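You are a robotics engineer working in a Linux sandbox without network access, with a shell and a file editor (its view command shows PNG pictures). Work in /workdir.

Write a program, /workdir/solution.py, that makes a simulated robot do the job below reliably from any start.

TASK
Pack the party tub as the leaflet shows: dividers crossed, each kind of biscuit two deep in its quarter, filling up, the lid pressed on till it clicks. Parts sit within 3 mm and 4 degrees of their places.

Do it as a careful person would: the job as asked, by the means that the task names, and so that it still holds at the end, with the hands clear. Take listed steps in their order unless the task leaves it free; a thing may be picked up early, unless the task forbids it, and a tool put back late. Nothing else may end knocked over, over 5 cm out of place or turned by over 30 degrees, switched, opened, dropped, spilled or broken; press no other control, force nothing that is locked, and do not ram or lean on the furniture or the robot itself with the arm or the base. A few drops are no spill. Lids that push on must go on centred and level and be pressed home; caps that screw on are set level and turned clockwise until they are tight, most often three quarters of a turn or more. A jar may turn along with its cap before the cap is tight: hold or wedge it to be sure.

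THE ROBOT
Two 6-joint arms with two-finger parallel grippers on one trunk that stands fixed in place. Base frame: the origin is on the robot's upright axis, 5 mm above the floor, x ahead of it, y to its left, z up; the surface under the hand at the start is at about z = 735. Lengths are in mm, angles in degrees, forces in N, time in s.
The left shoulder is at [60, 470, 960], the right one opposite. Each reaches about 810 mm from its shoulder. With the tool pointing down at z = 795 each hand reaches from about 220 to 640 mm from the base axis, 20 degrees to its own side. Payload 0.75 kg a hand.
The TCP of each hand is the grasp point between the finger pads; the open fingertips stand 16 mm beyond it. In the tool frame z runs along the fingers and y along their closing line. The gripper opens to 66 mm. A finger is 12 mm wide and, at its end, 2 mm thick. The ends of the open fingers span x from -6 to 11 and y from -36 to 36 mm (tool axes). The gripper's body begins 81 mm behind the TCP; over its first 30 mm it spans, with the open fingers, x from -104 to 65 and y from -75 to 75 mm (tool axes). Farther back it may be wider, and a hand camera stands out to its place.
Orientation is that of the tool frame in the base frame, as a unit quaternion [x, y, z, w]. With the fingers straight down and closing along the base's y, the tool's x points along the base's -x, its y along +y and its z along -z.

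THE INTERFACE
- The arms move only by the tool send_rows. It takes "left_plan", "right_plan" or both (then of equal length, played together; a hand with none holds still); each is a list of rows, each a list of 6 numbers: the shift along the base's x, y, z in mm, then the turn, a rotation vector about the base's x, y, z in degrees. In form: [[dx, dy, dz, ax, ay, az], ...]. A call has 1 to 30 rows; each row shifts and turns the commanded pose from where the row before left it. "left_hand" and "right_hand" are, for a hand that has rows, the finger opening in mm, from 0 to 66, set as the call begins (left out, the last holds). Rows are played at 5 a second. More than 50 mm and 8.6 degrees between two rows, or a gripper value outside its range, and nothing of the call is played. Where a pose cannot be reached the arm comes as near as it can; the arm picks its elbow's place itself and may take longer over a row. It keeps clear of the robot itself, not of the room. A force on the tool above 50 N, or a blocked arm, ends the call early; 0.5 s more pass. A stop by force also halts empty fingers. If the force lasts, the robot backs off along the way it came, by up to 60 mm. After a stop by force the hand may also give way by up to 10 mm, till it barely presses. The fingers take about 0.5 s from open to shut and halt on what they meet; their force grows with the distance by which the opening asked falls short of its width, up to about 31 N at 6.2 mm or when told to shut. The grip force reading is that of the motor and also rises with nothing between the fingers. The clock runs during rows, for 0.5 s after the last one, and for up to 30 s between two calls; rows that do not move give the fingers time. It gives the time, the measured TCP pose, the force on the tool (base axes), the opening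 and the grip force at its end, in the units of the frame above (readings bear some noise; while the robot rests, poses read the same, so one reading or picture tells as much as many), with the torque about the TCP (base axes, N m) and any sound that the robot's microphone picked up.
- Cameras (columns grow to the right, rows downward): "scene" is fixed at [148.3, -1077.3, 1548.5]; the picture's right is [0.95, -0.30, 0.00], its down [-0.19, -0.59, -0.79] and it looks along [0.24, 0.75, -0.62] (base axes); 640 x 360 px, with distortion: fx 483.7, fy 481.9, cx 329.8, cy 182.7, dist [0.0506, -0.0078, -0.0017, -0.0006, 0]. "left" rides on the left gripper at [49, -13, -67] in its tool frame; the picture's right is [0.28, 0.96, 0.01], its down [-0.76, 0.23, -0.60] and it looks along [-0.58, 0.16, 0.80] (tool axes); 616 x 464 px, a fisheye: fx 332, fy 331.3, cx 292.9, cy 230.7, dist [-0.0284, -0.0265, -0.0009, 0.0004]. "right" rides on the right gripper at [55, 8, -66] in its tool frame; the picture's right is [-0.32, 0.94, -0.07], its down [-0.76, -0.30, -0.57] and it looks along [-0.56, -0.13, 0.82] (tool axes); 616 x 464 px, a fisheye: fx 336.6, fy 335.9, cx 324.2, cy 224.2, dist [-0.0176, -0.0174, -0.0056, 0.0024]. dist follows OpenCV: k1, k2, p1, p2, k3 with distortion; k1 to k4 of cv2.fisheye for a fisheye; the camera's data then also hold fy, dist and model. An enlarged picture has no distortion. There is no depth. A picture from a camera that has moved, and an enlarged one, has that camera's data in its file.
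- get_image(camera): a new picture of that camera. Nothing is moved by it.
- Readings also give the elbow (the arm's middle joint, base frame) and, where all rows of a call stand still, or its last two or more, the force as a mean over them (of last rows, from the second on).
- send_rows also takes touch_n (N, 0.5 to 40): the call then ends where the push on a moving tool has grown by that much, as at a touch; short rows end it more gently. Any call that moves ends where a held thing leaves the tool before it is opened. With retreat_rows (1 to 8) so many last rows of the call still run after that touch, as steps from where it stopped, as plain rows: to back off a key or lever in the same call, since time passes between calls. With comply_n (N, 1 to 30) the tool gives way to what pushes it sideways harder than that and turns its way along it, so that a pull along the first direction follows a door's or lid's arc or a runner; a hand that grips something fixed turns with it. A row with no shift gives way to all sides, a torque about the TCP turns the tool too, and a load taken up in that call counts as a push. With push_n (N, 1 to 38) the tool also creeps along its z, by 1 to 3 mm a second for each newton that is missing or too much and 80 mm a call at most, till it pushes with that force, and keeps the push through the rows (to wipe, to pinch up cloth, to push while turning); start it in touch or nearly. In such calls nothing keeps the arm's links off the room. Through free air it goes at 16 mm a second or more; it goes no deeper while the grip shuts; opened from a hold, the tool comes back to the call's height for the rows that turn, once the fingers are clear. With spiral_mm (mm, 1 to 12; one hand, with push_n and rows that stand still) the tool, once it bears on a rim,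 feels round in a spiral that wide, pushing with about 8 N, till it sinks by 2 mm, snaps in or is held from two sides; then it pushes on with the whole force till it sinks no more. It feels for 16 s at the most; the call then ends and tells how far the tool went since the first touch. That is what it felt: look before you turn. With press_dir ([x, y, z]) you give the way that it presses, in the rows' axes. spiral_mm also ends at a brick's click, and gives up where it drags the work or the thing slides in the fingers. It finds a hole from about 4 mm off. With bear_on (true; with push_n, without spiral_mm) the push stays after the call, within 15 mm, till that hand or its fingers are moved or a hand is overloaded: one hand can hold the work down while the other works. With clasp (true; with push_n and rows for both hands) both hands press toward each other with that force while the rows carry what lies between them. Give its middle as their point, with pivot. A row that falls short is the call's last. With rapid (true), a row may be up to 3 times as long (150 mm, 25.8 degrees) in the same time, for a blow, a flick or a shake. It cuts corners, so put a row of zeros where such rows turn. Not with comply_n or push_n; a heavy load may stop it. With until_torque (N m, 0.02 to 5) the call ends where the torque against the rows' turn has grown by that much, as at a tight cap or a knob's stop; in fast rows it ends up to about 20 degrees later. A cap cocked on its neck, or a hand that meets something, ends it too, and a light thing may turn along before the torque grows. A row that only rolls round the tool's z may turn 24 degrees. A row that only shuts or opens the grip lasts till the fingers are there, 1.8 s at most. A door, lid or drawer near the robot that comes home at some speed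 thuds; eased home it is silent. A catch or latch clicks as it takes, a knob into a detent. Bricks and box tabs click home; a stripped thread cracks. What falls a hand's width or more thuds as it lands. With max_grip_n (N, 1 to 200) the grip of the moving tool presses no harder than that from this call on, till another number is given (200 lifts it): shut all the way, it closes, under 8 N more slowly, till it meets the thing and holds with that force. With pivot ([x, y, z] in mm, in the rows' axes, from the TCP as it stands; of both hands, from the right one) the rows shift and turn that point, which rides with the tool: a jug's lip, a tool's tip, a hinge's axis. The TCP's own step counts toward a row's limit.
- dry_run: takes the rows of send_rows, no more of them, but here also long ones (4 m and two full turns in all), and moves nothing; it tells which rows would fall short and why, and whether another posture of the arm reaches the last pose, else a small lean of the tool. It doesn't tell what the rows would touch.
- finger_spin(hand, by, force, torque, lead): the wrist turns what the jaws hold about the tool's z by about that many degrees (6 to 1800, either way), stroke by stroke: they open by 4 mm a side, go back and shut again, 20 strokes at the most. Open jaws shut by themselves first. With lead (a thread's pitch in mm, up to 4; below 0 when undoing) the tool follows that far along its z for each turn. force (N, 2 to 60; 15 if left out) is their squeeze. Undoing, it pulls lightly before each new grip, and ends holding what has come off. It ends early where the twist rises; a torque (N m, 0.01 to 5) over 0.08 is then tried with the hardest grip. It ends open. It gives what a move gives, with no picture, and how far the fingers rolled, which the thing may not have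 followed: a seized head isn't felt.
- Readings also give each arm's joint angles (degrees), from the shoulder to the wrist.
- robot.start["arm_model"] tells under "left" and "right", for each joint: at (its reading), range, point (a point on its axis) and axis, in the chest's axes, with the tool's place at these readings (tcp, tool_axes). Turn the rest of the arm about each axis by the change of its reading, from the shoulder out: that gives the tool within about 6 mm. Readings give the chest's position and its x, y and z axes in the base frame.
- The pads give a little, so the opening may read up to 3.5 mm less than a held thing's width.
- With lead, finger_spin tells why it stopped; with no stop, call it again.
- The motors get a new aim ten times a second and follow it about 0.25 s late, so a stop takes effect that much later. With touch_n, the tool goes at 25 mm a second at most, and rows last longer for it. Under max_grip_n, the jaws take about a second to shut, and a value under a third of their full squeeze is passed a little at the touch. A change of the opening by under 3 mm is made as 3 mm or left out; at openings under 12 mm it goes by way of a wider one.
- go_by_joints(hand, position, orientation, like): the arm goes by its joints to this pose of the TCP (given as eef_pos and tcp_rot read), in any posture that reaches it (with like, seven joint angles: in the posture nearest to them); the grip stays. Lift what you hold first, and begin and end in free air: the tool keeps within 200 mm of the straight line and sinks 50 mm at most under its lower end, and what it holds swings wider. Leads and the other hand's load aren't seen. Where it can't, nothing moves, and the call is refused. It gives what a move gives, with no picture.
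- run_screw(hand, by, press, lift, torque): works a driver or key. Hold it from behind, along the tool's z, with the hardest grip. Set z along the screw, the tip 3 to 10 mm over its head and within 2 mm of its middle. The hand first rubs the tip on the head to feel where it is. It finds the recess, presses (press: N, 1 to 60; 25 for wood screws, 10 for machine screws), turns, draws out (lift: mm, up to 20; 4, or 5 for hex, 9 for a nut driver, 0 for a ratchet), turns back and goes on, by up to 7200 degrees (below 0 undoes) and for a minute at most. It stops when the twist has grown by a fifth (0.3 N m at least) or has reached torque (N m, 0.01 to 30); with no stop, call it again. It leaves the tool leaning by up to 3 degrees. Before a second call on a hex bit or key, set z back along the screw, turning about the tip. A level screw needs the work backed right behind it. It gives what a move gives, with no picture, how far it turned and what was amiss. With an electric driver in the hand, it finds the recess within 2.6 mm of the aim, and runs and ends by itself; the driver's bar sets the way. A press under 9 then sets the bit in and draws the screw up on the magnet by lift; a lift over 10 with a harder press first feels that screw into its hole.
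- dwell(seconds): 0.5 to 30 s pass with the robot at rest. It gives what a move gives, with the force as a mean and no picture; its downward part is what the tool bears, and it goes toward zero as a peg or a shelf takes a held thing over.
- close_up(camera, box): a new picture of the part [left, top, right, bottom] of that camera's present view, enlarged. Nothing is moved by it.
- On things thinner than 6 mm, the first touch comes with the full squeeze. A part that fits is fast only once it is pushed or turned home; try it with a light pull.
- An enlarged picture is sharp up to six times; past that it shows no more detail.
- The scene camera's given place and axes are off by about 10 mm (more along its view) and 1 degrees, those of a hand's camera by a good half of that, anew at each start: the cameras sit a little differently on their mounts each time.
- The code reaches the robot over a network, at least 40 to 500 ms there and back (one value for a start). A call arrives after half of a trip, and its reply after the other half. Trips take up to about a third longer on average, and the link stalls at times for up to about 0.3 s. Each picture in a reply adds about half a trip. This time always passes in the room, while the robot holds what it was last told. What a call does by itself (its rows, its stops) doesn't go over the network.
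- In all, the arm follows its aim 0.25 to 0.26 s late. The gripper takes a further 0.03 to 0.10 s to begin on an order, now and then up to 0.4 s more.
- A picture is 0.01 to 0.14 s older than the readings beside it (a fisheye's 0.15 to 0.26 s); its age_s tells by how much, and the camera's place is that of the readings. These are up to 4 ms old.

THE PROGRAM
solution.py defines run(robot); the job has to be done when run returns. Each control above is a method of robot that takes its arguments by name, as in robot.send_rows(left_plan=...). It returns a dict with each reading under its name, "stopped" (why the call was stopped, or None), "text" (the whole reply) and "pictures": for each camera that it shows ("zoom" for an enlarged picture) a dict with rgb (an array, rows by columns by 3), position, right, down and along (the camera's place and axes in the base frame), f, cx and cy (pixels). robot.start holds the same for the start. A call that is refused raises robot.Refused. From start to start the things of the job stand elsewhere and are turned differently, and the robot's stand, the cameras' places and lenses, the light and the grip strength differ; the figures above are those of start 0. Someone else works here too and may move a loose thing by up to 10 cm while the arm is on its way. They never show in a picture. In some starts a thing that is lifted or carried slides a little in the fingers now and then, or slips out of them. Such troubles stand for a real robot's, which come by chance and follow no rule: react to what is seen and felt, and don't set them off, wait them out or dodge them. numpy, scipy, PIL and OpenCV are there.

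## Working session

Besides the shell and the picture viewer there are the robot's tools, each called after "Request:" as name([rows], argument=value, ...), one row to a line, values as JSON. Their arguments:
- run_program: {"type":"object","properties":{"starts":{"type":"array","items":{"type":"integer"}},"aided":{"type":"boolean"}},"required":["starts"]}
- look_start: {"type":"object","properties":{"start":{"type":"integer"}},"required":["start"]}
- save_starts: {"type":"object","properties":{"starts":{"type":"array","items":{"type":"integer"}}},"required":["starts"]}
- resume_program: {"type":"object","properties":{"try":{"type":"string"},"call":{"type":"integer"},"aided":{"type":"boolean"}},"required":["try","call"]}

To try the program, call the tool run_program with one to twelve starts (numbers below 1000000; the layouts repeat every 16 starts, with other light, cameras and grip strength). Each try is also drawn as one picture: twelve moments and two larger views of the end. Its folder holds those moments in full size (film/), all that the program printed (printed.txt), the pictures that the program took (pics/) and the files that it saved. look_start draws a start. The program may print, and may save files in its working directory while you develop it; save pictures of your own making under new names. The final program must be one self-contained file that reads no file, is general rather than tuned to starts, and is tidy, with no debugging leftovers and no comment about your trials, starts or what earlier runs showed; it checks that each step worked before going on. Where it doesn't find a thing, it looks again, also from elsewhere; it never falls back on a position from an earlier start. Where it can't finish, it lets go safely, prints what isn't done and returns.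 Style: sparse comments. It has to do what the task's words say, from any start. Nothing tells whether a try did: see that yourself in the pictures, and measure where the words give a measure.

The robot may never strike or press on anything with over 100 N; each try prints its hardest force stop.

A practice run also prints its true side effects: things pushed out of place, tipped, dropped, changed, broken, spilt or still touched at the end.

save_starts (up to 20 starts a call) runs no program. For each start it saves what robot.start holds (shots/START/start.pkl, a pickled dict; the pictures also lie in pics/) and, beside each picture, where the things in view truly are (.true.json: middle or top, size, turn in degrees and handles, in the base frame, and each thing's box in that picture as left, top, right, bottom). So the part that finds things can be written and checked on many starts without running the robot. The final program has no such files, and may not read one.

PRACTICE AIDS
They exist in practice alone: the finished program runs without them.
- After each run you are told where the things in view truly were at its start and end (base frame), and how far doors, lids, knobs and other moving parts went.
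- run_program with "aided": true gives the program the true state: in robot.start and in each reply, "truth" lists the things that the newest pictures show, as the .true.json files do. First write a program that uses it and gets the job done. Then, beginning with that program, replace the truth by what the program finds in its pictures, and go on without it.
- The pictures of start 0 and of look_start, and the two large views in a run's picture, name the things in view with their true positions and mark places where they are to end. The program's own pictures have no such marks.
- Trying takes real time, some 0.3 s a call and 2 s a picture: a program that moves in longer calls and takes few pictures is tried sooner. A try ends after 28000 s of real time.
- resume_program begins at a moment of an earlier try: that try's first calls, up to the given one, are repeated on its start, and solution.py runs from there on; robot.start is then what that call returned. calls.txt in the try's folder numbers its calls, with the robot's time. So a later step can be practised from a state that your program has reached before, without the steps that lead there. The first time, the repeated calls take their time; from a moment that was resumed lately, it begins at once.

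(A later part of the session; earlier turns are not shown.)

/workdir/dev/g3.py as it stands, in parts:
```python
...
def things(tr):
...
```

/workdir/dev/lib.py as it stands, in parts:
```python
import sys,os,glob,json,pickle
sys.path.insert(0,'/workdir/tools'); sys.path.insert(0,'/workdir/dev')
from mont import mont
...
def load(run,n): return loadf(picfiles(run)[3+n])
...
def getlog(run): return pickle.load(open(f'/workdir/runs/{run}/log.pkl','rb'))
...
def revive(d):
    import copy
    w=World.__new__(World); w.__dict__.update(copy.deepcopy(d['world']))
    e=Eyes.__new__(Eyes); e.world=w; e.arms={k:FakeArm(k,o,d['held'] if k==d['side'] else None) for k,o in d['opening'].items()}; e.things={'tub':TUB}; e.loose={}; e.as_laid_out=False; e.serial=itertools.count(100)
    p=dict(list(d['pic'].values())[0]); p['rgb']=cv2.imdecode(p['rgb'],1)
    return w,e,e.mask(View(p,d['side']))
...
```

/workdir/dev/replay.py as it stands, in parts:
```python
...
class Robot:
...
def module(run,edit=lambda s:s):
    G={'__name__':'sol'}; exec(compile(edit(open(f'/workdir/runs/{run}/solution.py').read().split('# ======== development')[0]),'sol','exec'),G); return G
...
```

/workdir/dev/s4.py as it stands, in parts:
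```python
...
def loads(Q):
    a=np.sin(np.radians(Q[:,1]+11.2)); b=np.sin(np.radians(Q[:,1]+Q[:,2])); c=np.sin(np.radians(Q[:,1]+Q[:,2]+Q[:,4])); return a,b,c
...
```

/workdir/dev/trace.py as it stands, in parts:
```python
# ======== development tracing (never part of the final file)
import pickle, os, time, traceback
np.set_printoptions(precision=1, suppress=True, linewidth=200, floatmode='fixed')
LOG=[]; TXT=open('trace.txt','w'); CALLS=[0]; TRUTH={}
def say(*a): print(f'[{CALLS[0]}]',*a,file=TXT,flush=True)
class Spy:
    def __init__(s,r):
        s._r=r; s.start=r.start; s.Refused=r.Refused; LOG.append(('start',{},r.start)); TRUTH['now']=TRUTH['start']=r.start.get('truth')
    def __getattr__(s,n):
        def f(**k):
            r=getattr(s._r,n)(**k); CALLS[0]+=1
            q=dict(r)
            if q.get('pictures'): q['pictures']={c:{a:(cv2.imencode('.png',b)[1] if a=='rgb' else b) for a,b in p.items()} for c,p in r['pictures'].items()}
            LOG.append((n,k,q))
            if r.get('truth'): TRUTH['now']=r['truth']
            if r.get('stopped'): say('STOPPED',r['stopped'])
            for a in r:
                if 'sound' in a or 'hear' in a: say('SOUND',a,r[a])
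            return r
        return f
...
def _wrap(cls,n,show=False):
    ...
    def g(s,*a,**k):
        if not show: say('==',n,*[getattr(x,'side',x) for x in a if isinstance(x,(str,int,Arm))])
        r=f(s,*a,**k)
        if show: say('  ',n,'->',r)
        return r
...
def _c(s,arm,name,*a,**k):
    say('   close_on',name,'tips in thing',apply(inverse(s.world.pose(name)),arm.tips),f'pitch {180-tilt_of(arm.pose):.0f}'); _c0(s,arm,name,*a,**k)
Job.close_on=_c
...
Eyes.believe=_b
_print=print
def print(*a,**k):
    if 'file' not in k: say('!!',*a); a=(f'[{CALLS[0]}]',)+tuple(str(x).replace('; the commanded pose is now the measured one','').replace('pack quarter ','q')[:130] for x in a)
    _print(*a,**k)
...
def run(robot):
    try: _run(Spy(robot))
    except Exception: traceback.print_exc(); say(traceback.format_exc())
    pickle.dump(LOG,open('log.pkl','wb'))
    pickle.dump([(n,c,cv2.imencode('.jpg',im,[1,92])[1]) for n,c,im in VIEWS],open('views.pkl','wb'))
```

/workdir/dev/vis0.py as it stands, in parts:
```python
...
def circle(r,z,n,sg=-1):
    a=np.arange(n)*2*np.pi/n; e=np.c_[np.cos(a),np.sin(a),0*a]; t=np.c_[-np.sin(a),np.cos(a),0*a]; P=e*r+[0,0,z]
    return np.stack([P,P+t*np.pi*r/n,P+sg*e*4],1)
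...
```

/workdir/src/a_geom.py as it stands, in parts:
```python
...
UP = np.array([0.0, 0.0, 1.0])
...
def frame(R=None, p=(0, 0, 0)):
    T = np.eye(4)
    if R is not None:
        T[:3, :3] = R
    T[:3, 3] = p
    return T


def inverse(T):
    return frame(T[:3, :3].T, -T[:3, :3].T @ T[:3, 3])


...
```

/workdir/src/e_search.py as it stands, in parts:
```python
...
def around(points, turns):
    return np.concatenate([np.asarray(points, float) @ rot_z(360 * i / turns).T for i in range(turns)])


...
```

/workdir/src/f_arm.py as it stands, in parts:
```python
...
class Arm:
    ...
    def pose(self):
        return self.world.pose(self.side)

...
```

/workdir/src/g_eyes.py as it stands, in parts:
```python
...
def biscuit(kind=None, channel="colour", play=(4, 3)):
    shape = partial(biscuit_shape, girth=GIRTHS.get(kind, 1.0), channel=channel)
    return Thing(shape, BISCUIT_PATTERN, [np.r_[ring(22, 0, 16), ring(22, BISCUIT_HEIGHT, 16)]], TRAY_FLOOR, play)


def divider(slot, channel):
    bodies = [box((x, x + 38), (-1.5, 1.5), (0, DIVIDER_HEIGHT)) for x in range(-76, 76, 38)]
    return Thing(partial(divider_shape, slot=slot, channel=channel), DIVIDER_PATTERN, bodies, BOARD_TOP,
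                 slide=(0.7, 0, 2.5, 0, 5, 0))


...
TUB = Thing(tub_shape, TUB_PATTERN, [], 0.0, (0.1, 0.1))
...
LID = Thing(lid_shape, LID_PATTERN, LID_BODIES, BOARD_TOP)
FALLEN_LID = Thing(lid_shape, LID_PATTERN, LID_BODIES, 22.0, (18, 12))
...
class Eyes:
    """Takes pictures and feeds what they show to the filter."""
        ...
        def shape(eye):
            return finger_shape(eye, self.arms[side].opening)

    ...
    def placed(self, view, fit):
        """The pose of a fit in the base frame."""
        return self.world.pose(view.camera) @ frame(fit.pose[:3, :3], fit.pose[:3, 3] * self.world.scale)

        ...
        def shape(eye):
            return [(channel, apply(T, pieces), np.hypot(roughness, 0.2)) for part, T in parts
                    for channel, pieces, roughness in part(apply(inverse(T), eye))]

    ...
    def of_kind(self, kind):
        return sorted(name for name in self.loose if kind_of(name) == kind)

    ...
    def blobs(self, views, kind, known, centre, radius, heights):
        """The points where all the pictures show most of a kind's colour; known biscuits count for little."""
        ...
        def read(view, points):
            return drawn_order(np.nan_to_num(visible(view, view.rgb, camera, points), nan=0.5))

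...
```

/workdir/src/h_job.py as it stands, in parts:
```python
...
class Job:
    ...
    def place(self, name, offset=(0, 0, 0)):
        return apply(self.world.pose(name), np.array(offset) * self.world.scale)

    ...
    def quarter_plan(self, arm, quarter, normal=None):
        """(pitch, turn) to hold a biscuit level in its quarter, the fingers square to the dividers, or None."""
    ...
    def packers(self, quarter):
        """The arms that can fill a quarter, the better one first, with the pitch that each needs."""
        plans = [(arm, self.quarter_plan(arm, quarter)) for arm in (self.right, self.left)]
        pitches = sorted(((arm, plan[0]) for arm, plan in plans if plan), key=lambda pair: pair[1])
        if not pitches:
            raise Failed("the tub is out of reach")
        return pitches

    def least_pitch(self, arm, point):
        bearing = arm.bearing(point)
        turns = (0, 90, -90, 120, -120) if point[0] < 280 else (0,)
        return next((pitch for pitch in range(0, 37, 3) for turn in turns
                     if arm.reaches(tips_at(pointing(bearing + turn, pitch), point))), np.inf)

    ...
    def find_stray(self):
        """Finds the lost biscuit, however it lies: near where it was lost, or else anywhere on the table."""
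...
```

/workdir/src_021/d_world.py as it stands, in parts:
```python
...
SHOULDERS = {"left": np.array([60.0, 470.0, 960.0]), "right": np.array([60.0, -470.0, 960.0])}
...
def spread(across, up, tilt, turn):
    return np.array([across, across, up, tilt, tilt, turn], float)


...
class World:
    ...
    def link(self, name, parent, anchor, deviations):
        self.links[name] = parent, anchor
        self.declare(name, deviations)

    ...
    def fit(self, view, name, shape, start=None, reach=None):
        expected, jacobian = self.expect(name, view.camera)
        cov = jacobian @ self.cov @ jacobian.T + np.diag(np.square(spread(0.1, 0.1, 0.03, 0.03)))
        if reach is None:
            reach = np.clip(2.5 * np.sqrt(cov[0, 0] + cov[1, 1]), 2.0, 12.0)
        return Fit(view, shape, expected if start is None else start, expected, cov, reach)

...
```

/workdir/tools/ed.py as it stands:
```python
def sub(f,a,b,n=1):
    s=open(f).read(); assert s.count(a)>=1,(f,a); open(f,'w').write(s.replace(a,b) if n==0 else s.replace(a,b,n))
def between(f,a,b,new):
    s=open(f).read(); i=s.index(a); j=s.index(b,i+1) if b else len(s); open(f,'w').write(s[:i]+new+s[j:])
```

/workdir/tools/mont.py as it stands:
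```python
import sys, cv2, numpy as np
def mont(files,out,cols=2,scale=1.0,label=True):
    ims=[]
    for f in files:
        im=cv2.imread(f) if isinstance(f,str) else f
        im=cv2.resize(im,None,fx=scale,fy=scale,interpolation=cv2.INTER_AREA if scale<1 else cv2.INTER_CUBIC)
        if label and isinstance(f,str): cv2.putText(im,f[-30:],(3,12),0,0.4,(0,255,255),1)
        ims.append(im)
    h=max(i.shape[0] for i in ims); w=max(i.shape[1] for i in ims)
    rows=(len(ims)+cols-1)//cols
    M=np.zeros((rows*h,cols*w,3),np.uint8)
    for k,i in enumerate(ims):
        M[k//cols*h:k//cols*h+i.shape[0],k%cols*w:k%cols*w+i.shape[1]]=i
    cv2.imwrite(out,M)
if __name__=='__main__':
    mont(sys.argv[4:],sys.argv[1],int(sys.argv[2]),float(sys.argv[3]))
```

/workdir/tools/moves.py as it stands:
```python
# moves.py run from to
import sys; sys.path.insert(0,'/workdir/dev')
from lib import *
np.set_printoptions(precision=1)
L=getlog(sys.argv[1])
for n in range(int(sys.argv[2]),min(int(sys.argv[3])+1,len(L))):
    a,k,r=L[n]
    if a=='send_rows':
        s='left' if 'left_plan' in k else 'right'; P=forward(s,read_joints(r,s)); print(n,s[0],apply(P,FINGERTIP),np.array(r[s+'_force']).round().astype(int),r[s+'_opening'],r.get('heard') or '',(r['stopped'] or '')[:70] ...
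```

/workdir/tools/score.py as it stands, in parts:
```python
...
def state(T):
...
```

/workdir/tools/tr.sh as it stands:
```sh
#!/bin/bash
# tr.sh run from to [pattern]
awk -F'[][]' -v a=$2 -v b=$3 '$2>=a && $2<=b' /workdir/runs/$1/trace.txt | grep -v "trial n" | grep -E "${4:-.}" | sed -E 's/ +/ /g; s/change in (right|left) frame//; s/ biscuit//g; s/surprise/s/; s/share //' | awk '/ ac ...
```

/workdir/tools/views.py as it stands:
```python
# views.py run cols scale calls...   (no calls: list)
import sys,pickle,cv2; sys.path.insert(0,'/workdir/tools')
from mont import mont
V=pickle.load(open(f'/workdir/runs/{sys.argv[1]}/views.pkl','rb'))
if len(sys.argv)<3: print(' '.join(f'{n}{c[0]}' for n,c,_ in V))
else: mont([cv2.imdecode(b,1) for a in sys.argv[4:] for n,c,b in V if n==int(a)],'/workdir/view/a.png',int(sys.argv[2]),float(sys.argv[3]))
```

View /workdir/view/a.png

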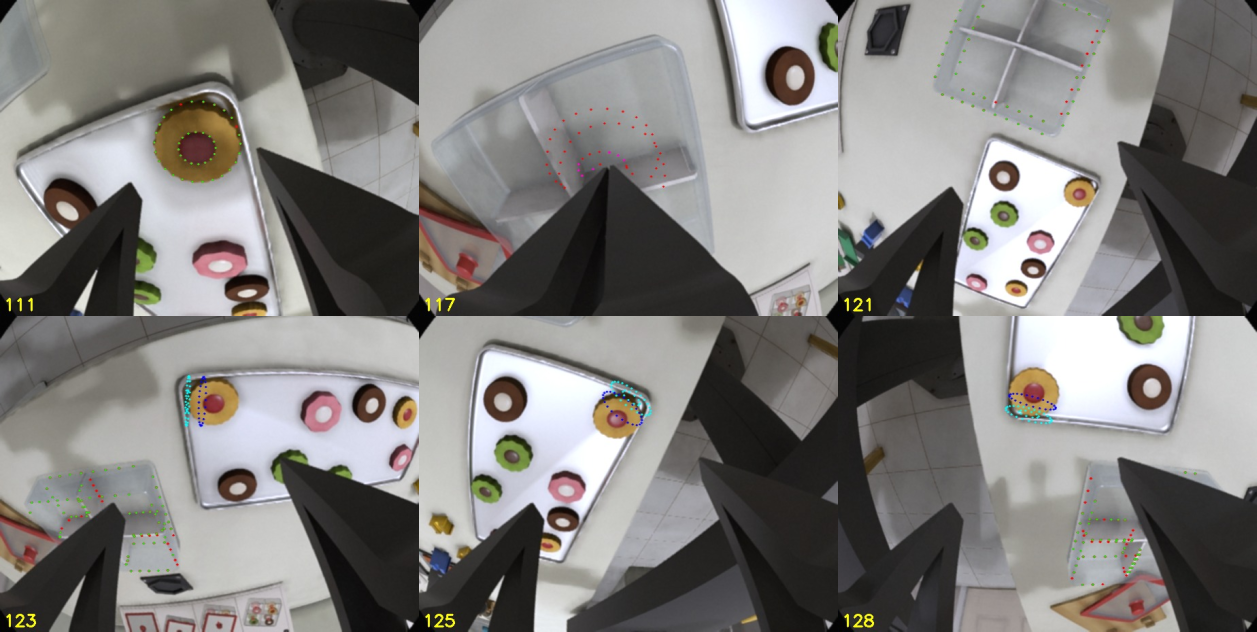

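```bash
cd /workdir && python3 - <<'E'
import sys; sys.path.insert(0,'tools')
from ed import *
f='dev/trace.py'
# snapshots of the job's state before every call, so that no replay is needed later
sub(f,"class Spy:","""SNAPS={}; JOB=[]
def snapshot(j):
    w=dict(j.world.__dict__); w['cov']=w['cov'].copy()
    th={n:('TUB' if t is TUB else 'LID' if t is LID else 'FALLEN_LID' if t is FALLEN_LID else dict(t.shape.keywords)) for n,t in j.eyes.things.items()}
    job={a:b for a,b in j.__dict__.items() if a not in('world','arms','left','right','eyes','last_used','spots')}
    return zlib.compress(pickle.dumps(dict(world=w,arms={k:{a:b for a,b in arm.__dict__.items() if a not in('robot','world','reply')} for k,arm in j.arms.items()},job=job,last=j.last_used.side,loose=j.eyes.loose,things=th)),1)
class Spy:""")
sub(f,"            r=getattr(s._r,n)(**k); CALLS[0]+=1","            if JOB and (n!='send_rows' or LOG[-1][0]!='send_rows' or MARK[0]): SNAPS[CALLS[0]]=snapshot(JOB[0]); MARK[0]=0\n            r=getattr(s._r,n)(**k); CALLS[0]+=1")
sub(f,"import pickle, os, time, traceback","import pickle, os, time, traceback, zlib\nMARK=[0]")
sub(f,"        if not show: say('=='","        MARK[0]=1\n        if not show: say('=='")
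sub(f,"_print=print","""_j0=Job.__init__
def _j(s,r): _j0(s,r); JOB[:]=[s]
Job.__init__=_j
_print=print""")
sub(f,"    pickle.dump(LOG,open","    pickle.dump(dict(SNAPS,spots=JOB[0].spots if JOB else []),open('snaps.pkl','wb'))\n    pickle.dump(LOG,open")
sub(f,"        def f(**k):\n","        def f(**k):\n            if CALLS[0]>1100: raise SystemError('too many calls')\n")
E
cat > dev/mksnaps.py <<'E'
# mksnaps.py RUN [last]: snaps.pkl for a run made before the trace saved them
import sys,re,zlib; sys.path.insert(0,'/workdir/dev')
from replay import *
run=sys.argv[1]; G=module(run); R=Robot(run); R.L=R.L[:int(sys.argv[2]) if len(sys.argv)>2 else 700]
src=open('/workdir/dev/trace.py').read(); exec('import pickle,zlib\n'+src[src.index('SNAPS={}'):src.index('class Spy')],G)
i0=G['Job'].__init__
def init(s,r): i0(s,r); G['JOB'].append(s)
G['Job'].__init__=init; G['print']=lambda *a:None
class S:
    start=R.start; Refused=R.Refused
    def __getattr__(s,n):
        def f(**k): G['SNAPS'][R.n]=G['snapshot'](G['JOB'][0]); return getattr(R,n)(**k)
        return f
try: G['run'](S())
except Out as e: print(run,e)
pickle.dump(dict(G['SNAPS'],spots=G['JOB'][0].spots),open(f'/workdir/runs/{run}/snaps.pkl','wb'))
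E
cat > dev/revive.py <<'E'
def load_state(j,S,spots):
    import pickle,zlib
    S=pickle.loads(zlib.decompress(S)); j.world.__dict__.update(S['world']); j.__dict__.update(S['job']); j.spots=spots; j.last_used=j.arms[S['last']]
    for k,a in S['arms'].items(): j.arms[k].__dict__.update(a)
    e=j.eyes; e.loose=set(S['loose']); e.serial=itertools.count(50)
    for n,t in S['things'].items(): e.things[n]=globals()[t] if isinstance(t,str) else divider(t['slot'],t['channel']) if 'slot' in t else biscuit(n.split()[0],t['channel'])
    return j
E
cat >> dev/lib.py <<'E'
exec(open('/workdir/dev/revive.py').read())
_C={}
def rundata(run):
    if run not in _C: _C.clear(); _C[run]=getlog(run),pickle.load(open(f'/workdir/runs/{run}/snaps.pkl','rb'))
    return _C[run]
class Out(BaseException): pass
class Replay:
    class Refused(Exception): pass
    def __init__(s,L,n):
        s.L,s.n=L,n; first=[e[2] for e in L if e[0]=='get_image' or e[0]=='start']
        P={}
        for r in first[::-1]: P.update(r.get('pictures') or {})
        s.start=dict([e[2] for e in L[:n+1] if 'left_opening' in e[2]][-1],pictures={c:s.dec(p) for c,p in P.items()})
    def dec(s,p): return dict(p,rgb=p['rgb'] if p['rgb'].ndim==3 else cv2.imdecode(p['rgb'],1))
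    def __getattr__(s,name):
        def f(**k):
            s.n+=1
            if s.n>=len(s.L) or s.L[s.n][0]!=name: raise Out(f'diverged at {s.n}')
            r=dict(s.L[s.n][2]); r['pictures']={c:s.dec(p) for c,p in (r.get('pictures') or {}).items()}; s.truth=r.get('truth'); return r
        return f
def job_at(run,n):
    """the job as it was after call n, running today's source, on a robot that replays the log"""
    L,S=rundata(run); return load_state(Job(Replay(L,n)),S[n],S['spots'])
E
cat > tools/resume.py <<'E'
import sys,base64,pickle,zlib
run,call=sys.argv[1],int(sys.argv[2]); S=pickle.load(open(f'/workdir/runs/{run}/snaps.pkl','rb'))
open('/workdir/dev/state.py','w').write(open('/workdir/dev/revive.py').read()+f'''
import pickle,base64,zlib
STATE={base64.b64encode(zlib.compress(pickle.dumps((S[call],S['spots']))))!r}
def restore(robot):
    robot.start=dict(robot.dwell(seconds=0.5),pictures={{c:robot.get_image(camera=c)['pictures'][c] for c in('scene','left','right')}})
    return load_state(Job(robot),*pickle.loads(zlib.decompress(base64.b64decode(STATE))))
''')
S=pickle.loads(zlib.decompress(S[call])); print(S['job']['stacks'],S['loose'],[a['held'] for a in S['arms'].values()])
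E
export OMP_NUM_THREADS=1 OPENBLAS_NUM_THREADS=1; time (for s in 51 61 49 48 52 53 54 56; do echo 023_start$s; done | xargs -n1 -P2 python3 dev/mksnaps.py); ls -la runs/023_start61/
```

```text
023_start61 diverged at 693
total 359184
drwxr-xr-x  4 agent agent      4096 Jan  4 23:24 .
drwxr-xr-x 77 agent agent      4096 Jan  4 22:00 ..
-rw-r--r--  1 agent agent     76193 Jan  1  1970 calls.txt
drwxr-xr-x  2 agent agent      4096 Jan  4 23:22 film
-rw-r--r--  1 agent agent   1307998 Jan  1  1970 film.png
-rw-r--r--  1 agent agent 259632523 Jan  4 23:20 log.pkl
drwxr-xr-x  2 agent agent     36864 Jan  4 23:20 pics
-rw-r--r--  1 agent agent      1062 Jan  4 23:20 printed.txt
-rw-r--r--  1 agent agent  77666656 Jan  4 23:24 snaps.pkl
-rw-r--r--  1 agent agent    109851 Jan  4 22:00 solution.py
-rw-r--r--  1 agent agent    439699 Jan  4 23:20 trace.txt
-rw-r--r--  1 agent agent  28496120 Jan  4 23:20 views.pkl
real	3m0.661s
user	5m42.615s
sys	0m1.497s
```

```bash
cd /workdir && df -h . | tail -1 && rm -rf runs/023_start61/pics && python3 - <<'E'
import sys; sys.path.insert(0,'/workdir/dev')
from lib import *
L=getlog('023_start61'); pickle.dump(L[:700],open('runs/023_start61/log.pkl','wb'))
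j=job_at('023_start61',242)
print([(a.side,p) for a,p in j.packers(3)], j.quarter_plan(j.left,3), j.quarter_plan(j.right,3), j.quarter_plan(j.left,3,j.world.pose(j.left.held,'left')[:3,2]), j.place(j.left.held))
j=job_at('023_start61',234)
for n in j.eyes.of_kind('pandan'): print(n,j.place(n),[j.least_pitch(a,j.place(n)) for a in (j.left,j.right)])
# stray fit
j=job_at('023_start51',121); e=j.eyes
f0=Eyes.fit_stray
def f(s,views,kind,known,centre):
    pickle.dump((views,),open('/tmp/v.pkl','wb')); w=s.world
    print('centre',centre,s.blobs(views,kind,known,centre,60,np.arange(3,56,3)))
    P=s.blobs(views,kind,known,centre,60,np.arange(3,56,3))[0]
    for v in views:
        w.link('trial','tub',inverse(w.pose('tub'))@frame(p=P-6*UP),spread(9,9,1,1)); f=w.fit(v,'trial',biscuit(kind,'kind').shape,reach=9.); print(s.placed(v,f)[:3,3],f.support,f.seen.sum(),f.surprise)
    mont([np.repeat((v.channels['kind'][...,None]*120).astype(np.uint8),3,2) for v in views],'view/a.png',3,0.6); raise Out
Eyes.fit_stray=f
j=job_at('023_start51',119)
try: j.find_stray()
except Out: pass
E
cat src/e_search.py | sed -n 60,154p
```

```text
/dev/vda        252G  7.1G   75G   9% /
[('right', 0)] None (0, 0) None [ 460.53   28.74  821.84]
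pandan biscuit 4 [ 460.00   29.99  738.31] [6, 18]
pandan biscuit 6 [ 542.93  203.96  738.56] [0, inf]
centre [349.61  -5.12 760.97] [[340.61  -2.12 748.92]]
[345.00  -2.67 726.79] 20.216387130562662 42 1.86079103372306
[344.14  -6.85 744.01] 16.378304156268122 42 0.7846312192034645
[ 345.90    5.14  750.92] 37.60552825939309 42 1.3381279201122973


KINDS = ("pandan", "butter", "chocolate", "strawberry")
# front left, front right, back right, back left: in the tub, and as drawn on the leaflet
QUARTERS = 39.4 * np.array([[-1, 1], [-1, -1], [1, -1], [1, 1]])
DRAWN_ANGLES = np.radians([198, 295, 20, 112])


def hue_of(rgb):
    red, blue = np.log(rgb[..., 0] / rgb[..., 1]), np.log(rgb[..., 2] / rgb[..., 1])
    return np.degrees(np.arctan2(blue, red)), np.hypot(red, blue)


def kind_mask(rgb, kind):
    """From 0 to 1, how much each pixel has the colour of this kind of biscuit."""
    hue, strength = hue_of(rgb)
    brown = ramp(hue, -68, -56) * ramp(hue, 2, -10) * ramp(rgb[..., 1], 0.5, 0.4)
    low, high = {"pandan": (-142, -91), "butter": (-91, -42), "chocolate": (-70, 5), "strawberry": (-20, 52)}[kind]
    return (ramp(strength, 0.1, 0.26) * ramp(hue, low - 6, low + 6) * ramp(hue, high + 6, high - 6)
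            * (brown if kind == "chocolate" else 1 - brown))


def visible(view, image, T, points):
    """Values of an image at points of a frame given in the camera's; NaN where they are covered."""
    pixels = view.project(apply(T, points))
    values = sample(image, pixels)
    values[~(sample(view.hidden, pixels) < 0.5)] = np.nan
    return values


def biscuit_kind(view, T):
    """The kind of the biscuit at this pose, if it has the colour of one and a filling on top."""
    colours = []
    for points in (ring(15, 11, 24), ring(5, 9, 12)):
        values = visible(view, view.rgb, T, points)
        if np.isnan(values).mean() > 0.6:
            return None
        colours.append(np.nanmedian(values, 0))
    body, filling = colours
    hue, strength = hue_of(body)
    red, green, _ = np.log(filling / body)
    if strength < 0.18:
        return None
    if green < -0.15 and -140 < hue < -48:
        return "pandan" if hue < -91 else "butter"
    if red > 0.55 and -70 < hue < 5:
        return "chocolate"
    return "strawberry" if green > 0.2 and -15 < hue < 45 else None


def slot_scores(view, T):
    """For a divider known only by its long edges: {slot: (score, shift of its middle along it)}."""
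    along = np.arange(-140, 140.1, 0.5)
    face = np.copysign(1.5, inverse(T)[1, 3])

    def profile(channel, y, z):
        points = np.c_[along, np.full(len(along), y), np.full(len(along), z)]
        values = ndimage.convolve1d(visible(view, view.channels[channel], T, points), np.ones(3) / 3)
        return lambda shift: np.roll(values, -int(round(2 * shift)))

    def vote(values, most):
        return np.clip(np.nan_to_num(values) / most, 0, 1)

    def gap(channel, y, z, most):
        at = profile(channel, y, z)
        return vote(np.minimum(at(-5), at(5)) - at(0), most)

    top = profile("light", 0, DIVIDER_HEIGHT)
    ends = sum(vote(top(s * (DIVIDER_HALF - 3)) - top(s * (DIVIDER_HALF + 3)), 0.3) for s in (-1, 1))
    slots = {1: gap("pale", -face / 2, DIVIDER_HEIGHT, 0.4) + gap("light", 0, DIVIDER_HEIGHT, 0.4),
             -1: gap("pale", face, 3, 0.4) + gap("pale", face, 9, 0.4)}
    scores = {slot: ndimage.gaussian_filter1d(ends / 2 + slots[slot] - slots[-slot] / 2, 2) * (abs(along) < 55)
              for slot in slots}
    return {slot: (score.max(), along[score.argmax()]) for slot, score in scores.items()}


def drawn_order(sheet):
    """Finds four different biscuits drawn round a point of a flattened leaflet: score, kinds, (row, column)."""
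    hue, strength = hue_of(sheet)
    paper = ndimage.uniform_filter(ndimage.maximum_filter(sheet.min(2), 31), 31)
    bright = sheet.max(2) > 0.55 * paper
    marks = {"pandan": (-140 < hue) & (hue < -88) & (strength > 0.2),
             "butter": (-88 < hue) & (hue < -42) & (strength > 0.28) & bright,
             "chocolate": (-70 < hue) & (hue < -5) & (strength > 0.12) & (strength < 0.9) & ~bright,
             "strawberry": (-15 < hue) & (hue < 45) & (strength > 0.18) & (strength < 0.75) & bright}
    marks = {kind: ndimage.maximum_filter(ndimage.gaussian_filter(mark.astype(float), 6), 5)
             for kind, mark in marks.items()}
    results = []
    for radius in (19, 23, 28):
        shifts = np.round(radius * np.c_[-np.sin(DRAWN_ANGLES), np.cos(DRAWN_ANGLES)]).astype(int)
        at = [{kind: np.roll(mark, -shift, (0, 1)) for kind, mark in marks.items()} for shift in shifts]
        for order in itertools.permutations(KINDS):
            score = np.min([place[kind] for place, kind in zip(at, order)], 0)
            results.append((score.max(), order, np.unravel_index(score.argmax(), score.shape)))
    return max(results)
```

View /workdir/view/a.png

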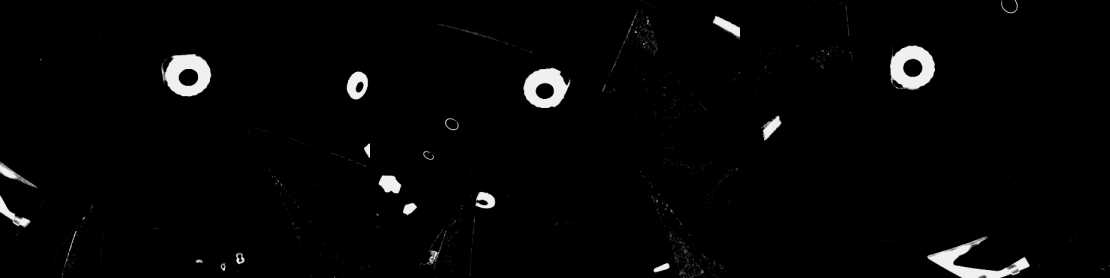

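```bash
cd /workdir && cat > dev/s2.py <<'E'
import sys; sys.path.insert(0,'/workdir/dev')
from lib import *
ims=[]
for run,n in (('023_start61',227),('023_start48',110),('023_start52',110),('023_start53',110),('023_start51',106),('023_start56',100)):
    j=job_at(run,n); im=np.full((440,800,3),255,np.uint8); P=lambda p:(int(320-p[1]),int(620-p[0]))
    for c,s in j.spots: cv2.circle(im,P(s),4,(0,int(255-4*c),int(4*c)),-1)
    for b in j.eyes.loose: cv2.circle(im,P(j.place(b)),20,(0,0,0),1)
    for nm in('tub','lid'): cv2.polylines(im,[np.array([P(p) for p in j.place(nm,around([[80,80,0]],4))])],True,(255,0,0))
    for s in SHOULDERS.values():
        for r in(575,610): cv2.circle(im,P(s),r,(150,150,150),1)
    ims.append(im)
mont(ims,'view/a.png',3,0.55)
E
python3 dev/s2.py; tools/tr.sh 023_start49 172 272 "==|PLACE|close_on|STRAY|!!|grip|TUB|STOP" | grep -v "hover\|look_into\|== close_on\|== take_b" | head -75 | tr '\n' ';' | sed 's/== //g; s/tips in thing//g' | cut -c1-4500
```

```text
;[174] close_on butter 2  [-0.1 -0.1 6.3] pitch 0;[175] grip (0, 5) {} -> 41.8 6.2;[176] deliver_biscuit right;[177] STOPPED stopped in row 11 (right hand): the held thing left the tool; the commanded pose is now the measured one;[177] !! pack thes: the right arm was stopped: stopped in row 11 (right hand): the held thing left the tool; the commanded pose is now the measured one;[177] recover;[178] grip (0,) {} -> 0.0 16.3;[178] note_loss butter 2;[179] pack_biscuits;[179] find_stray;[181] inspect_stray butter 2;[187] STRAY butt False [-45.3 70.8 16.1] | true [-44.3 58.4 18.0] 23;[187] inspect_stray butter 2;[193] STRAY butt True [-8.5 35.1 15.3] tilt 103 | true [-23.1 35.1 11.0] 0;[193] sort_out butter 2;[197] close_on butter 2  [ 9.9 -4.6 6.8] pitch 28;[198] grip (0, 5) {} -> 4.9 5.9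;[199] grip (23,) {} -> 22.9 0.0;[199] !! pack thes: the fingers missed the butter 2;[199] recover;[199] note_loss butter 2;[200] pack_biscuits;[200] find_stray;[202] inspect_stray butter 2;[208] STRAY butt False [-51.5 70.6 16.3] | true [-52.1 58.4 17.0] 20;[208] inspect_stray butter 2;[214] STRAY butt True [-21.8 33.6 4.1] tilt 51 | true [-25.8 33.7 11.0] 0;[214] sort_out butter 2;[214] drag butter 2;[220] note_loss butter 2;[220] find_stray;[222] inspect_stray butter 2;[228] STRAY butt False [-53.2 72.7 16.3] | true [-52.1 58.4 17.0] 20;[228] inspect_stray butter 2;[234] STRAY butt False [-14.1 26.7 16.4] | true [-25.8 33.7 11.0] 0;[240] inspect_stray butter 2;[247] STRAY butt False [ -76.4 -122.7 16.4] | true [-25.8 33.7 11.0] 0;[247] inspect_stray butter 2;[253] STRAY butt False [ 40.9 -172.7 17.0] | true [-25.8 33.7 11.0] 0;[255] inspect_stray butter 2;[261] STRAY butt False [ 42.3 -230.4 16.8] | true [-25.8 33.7 11.0] 0;[265] inspect_stray butter 2;[271] STRAY butt True [132.2 504.0 1.3] tilt 95 | true [-52.1 58.4 17.0] 20;[271] check_quarter 0;[271] !! pack thes: a viewpoint is out of reach;[271] recover;[271] pack_biscuits;[271] check_quarter 0;[271] !! pack thes: a viewpoint is out of reach;[271] recover;[271] pack_biscuits;[271] check_quarter 0;[271] !! pack thes: a viewpoint is out of reach;[271] recover;[271] pack_biscuits;[271] check_quarter 0;[271] !! pack thes: a viewpoint is out of reach;[271] recover;[271] pack_biscuits;[271] check_quarter 0;[271] !! pack thes: a viewpoint is out of reach;[271] recover;[271] pack_biscuits;[271] check_quarter 0;[271] !! pack thes: a viewpoint is out of reach;[271] recover;[271] pack_biscuits;[271] check_quarter 0;[271] !! pack thes: a viewpoint is out of reach;[271] recover;[271] pack_biscuits;[271] check_quarter 0;[271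] !! pack thes: a viewpoint is out of reach;[271] recover;
```

View /workdir/view/a.png

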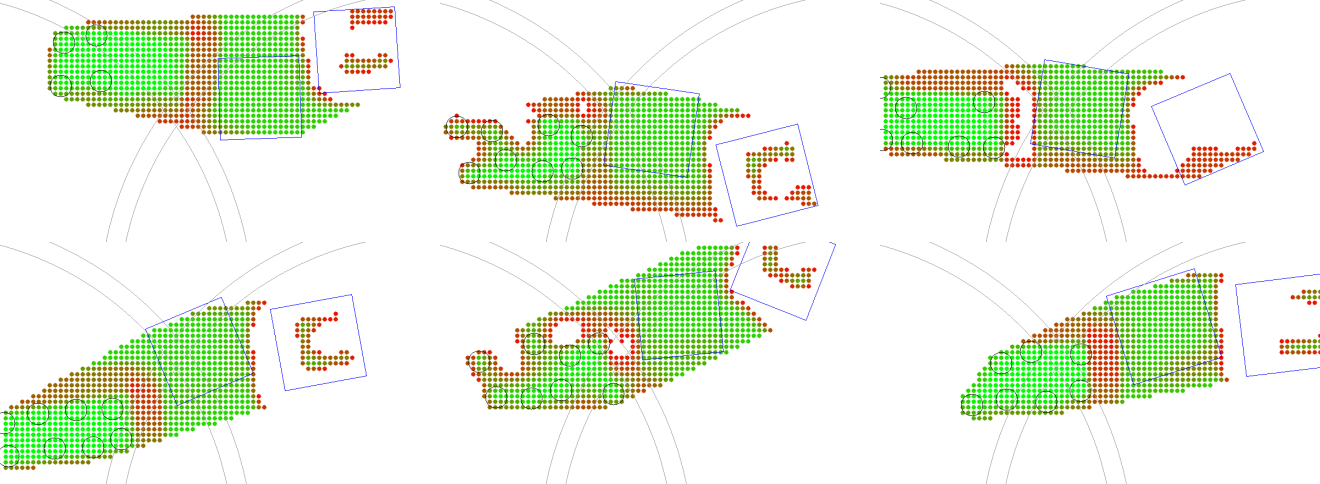

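```bash
cd /workdir && python3 tools/views.py 023_start49 3 0.72 181 183 185 187 202 204; python3 tools/moves.py 023_start49 175 178; tools/tr.sh 023_start49 181 187
```

```text
175 r [346.4 -19.2 747.8] [ 0  0 -1] 41.8  
176 r [346.8 -20.4 833.0] [ 0  1 -8] 41.8  
177 r [ 364.6 -297.4  810.0] [-2 -2  0] 16.2  stopped in row 11 (right hand): the held thing left the tool; the comm
178 r [ 364.4 -297.1  809.9] [-1 -1 -1] 0.0  

[181] fit right tub n56/58 0.97 s 0.8 =>  [-0.9 0.4 0.5 -0.1 -0.1 0.0] k 1.042
[181] == inspect_stray butter 2
[183] fit right tub n115/146 0.79 s 0.5 =>  [-0.1 0.2 0.2 -0.1 -0.0 0.1] k 1.042
[185] fit right tub n103/132 0.78 s 1.0 =>  [-0.3 -0.1 0.0 -0.2 -0.1 0.0] k 1.042
[187] fit right tub n105/132 0.80 s 0.9 =>  [-0.3 -0.5 0.5 0.2 0.1 -0.1] k 1.042
[187] STRAY butt False [-45.3 70.8 16.1] | true [-44.3 58.4 18.0] 23
[187] == inspect_stray butter 2
```

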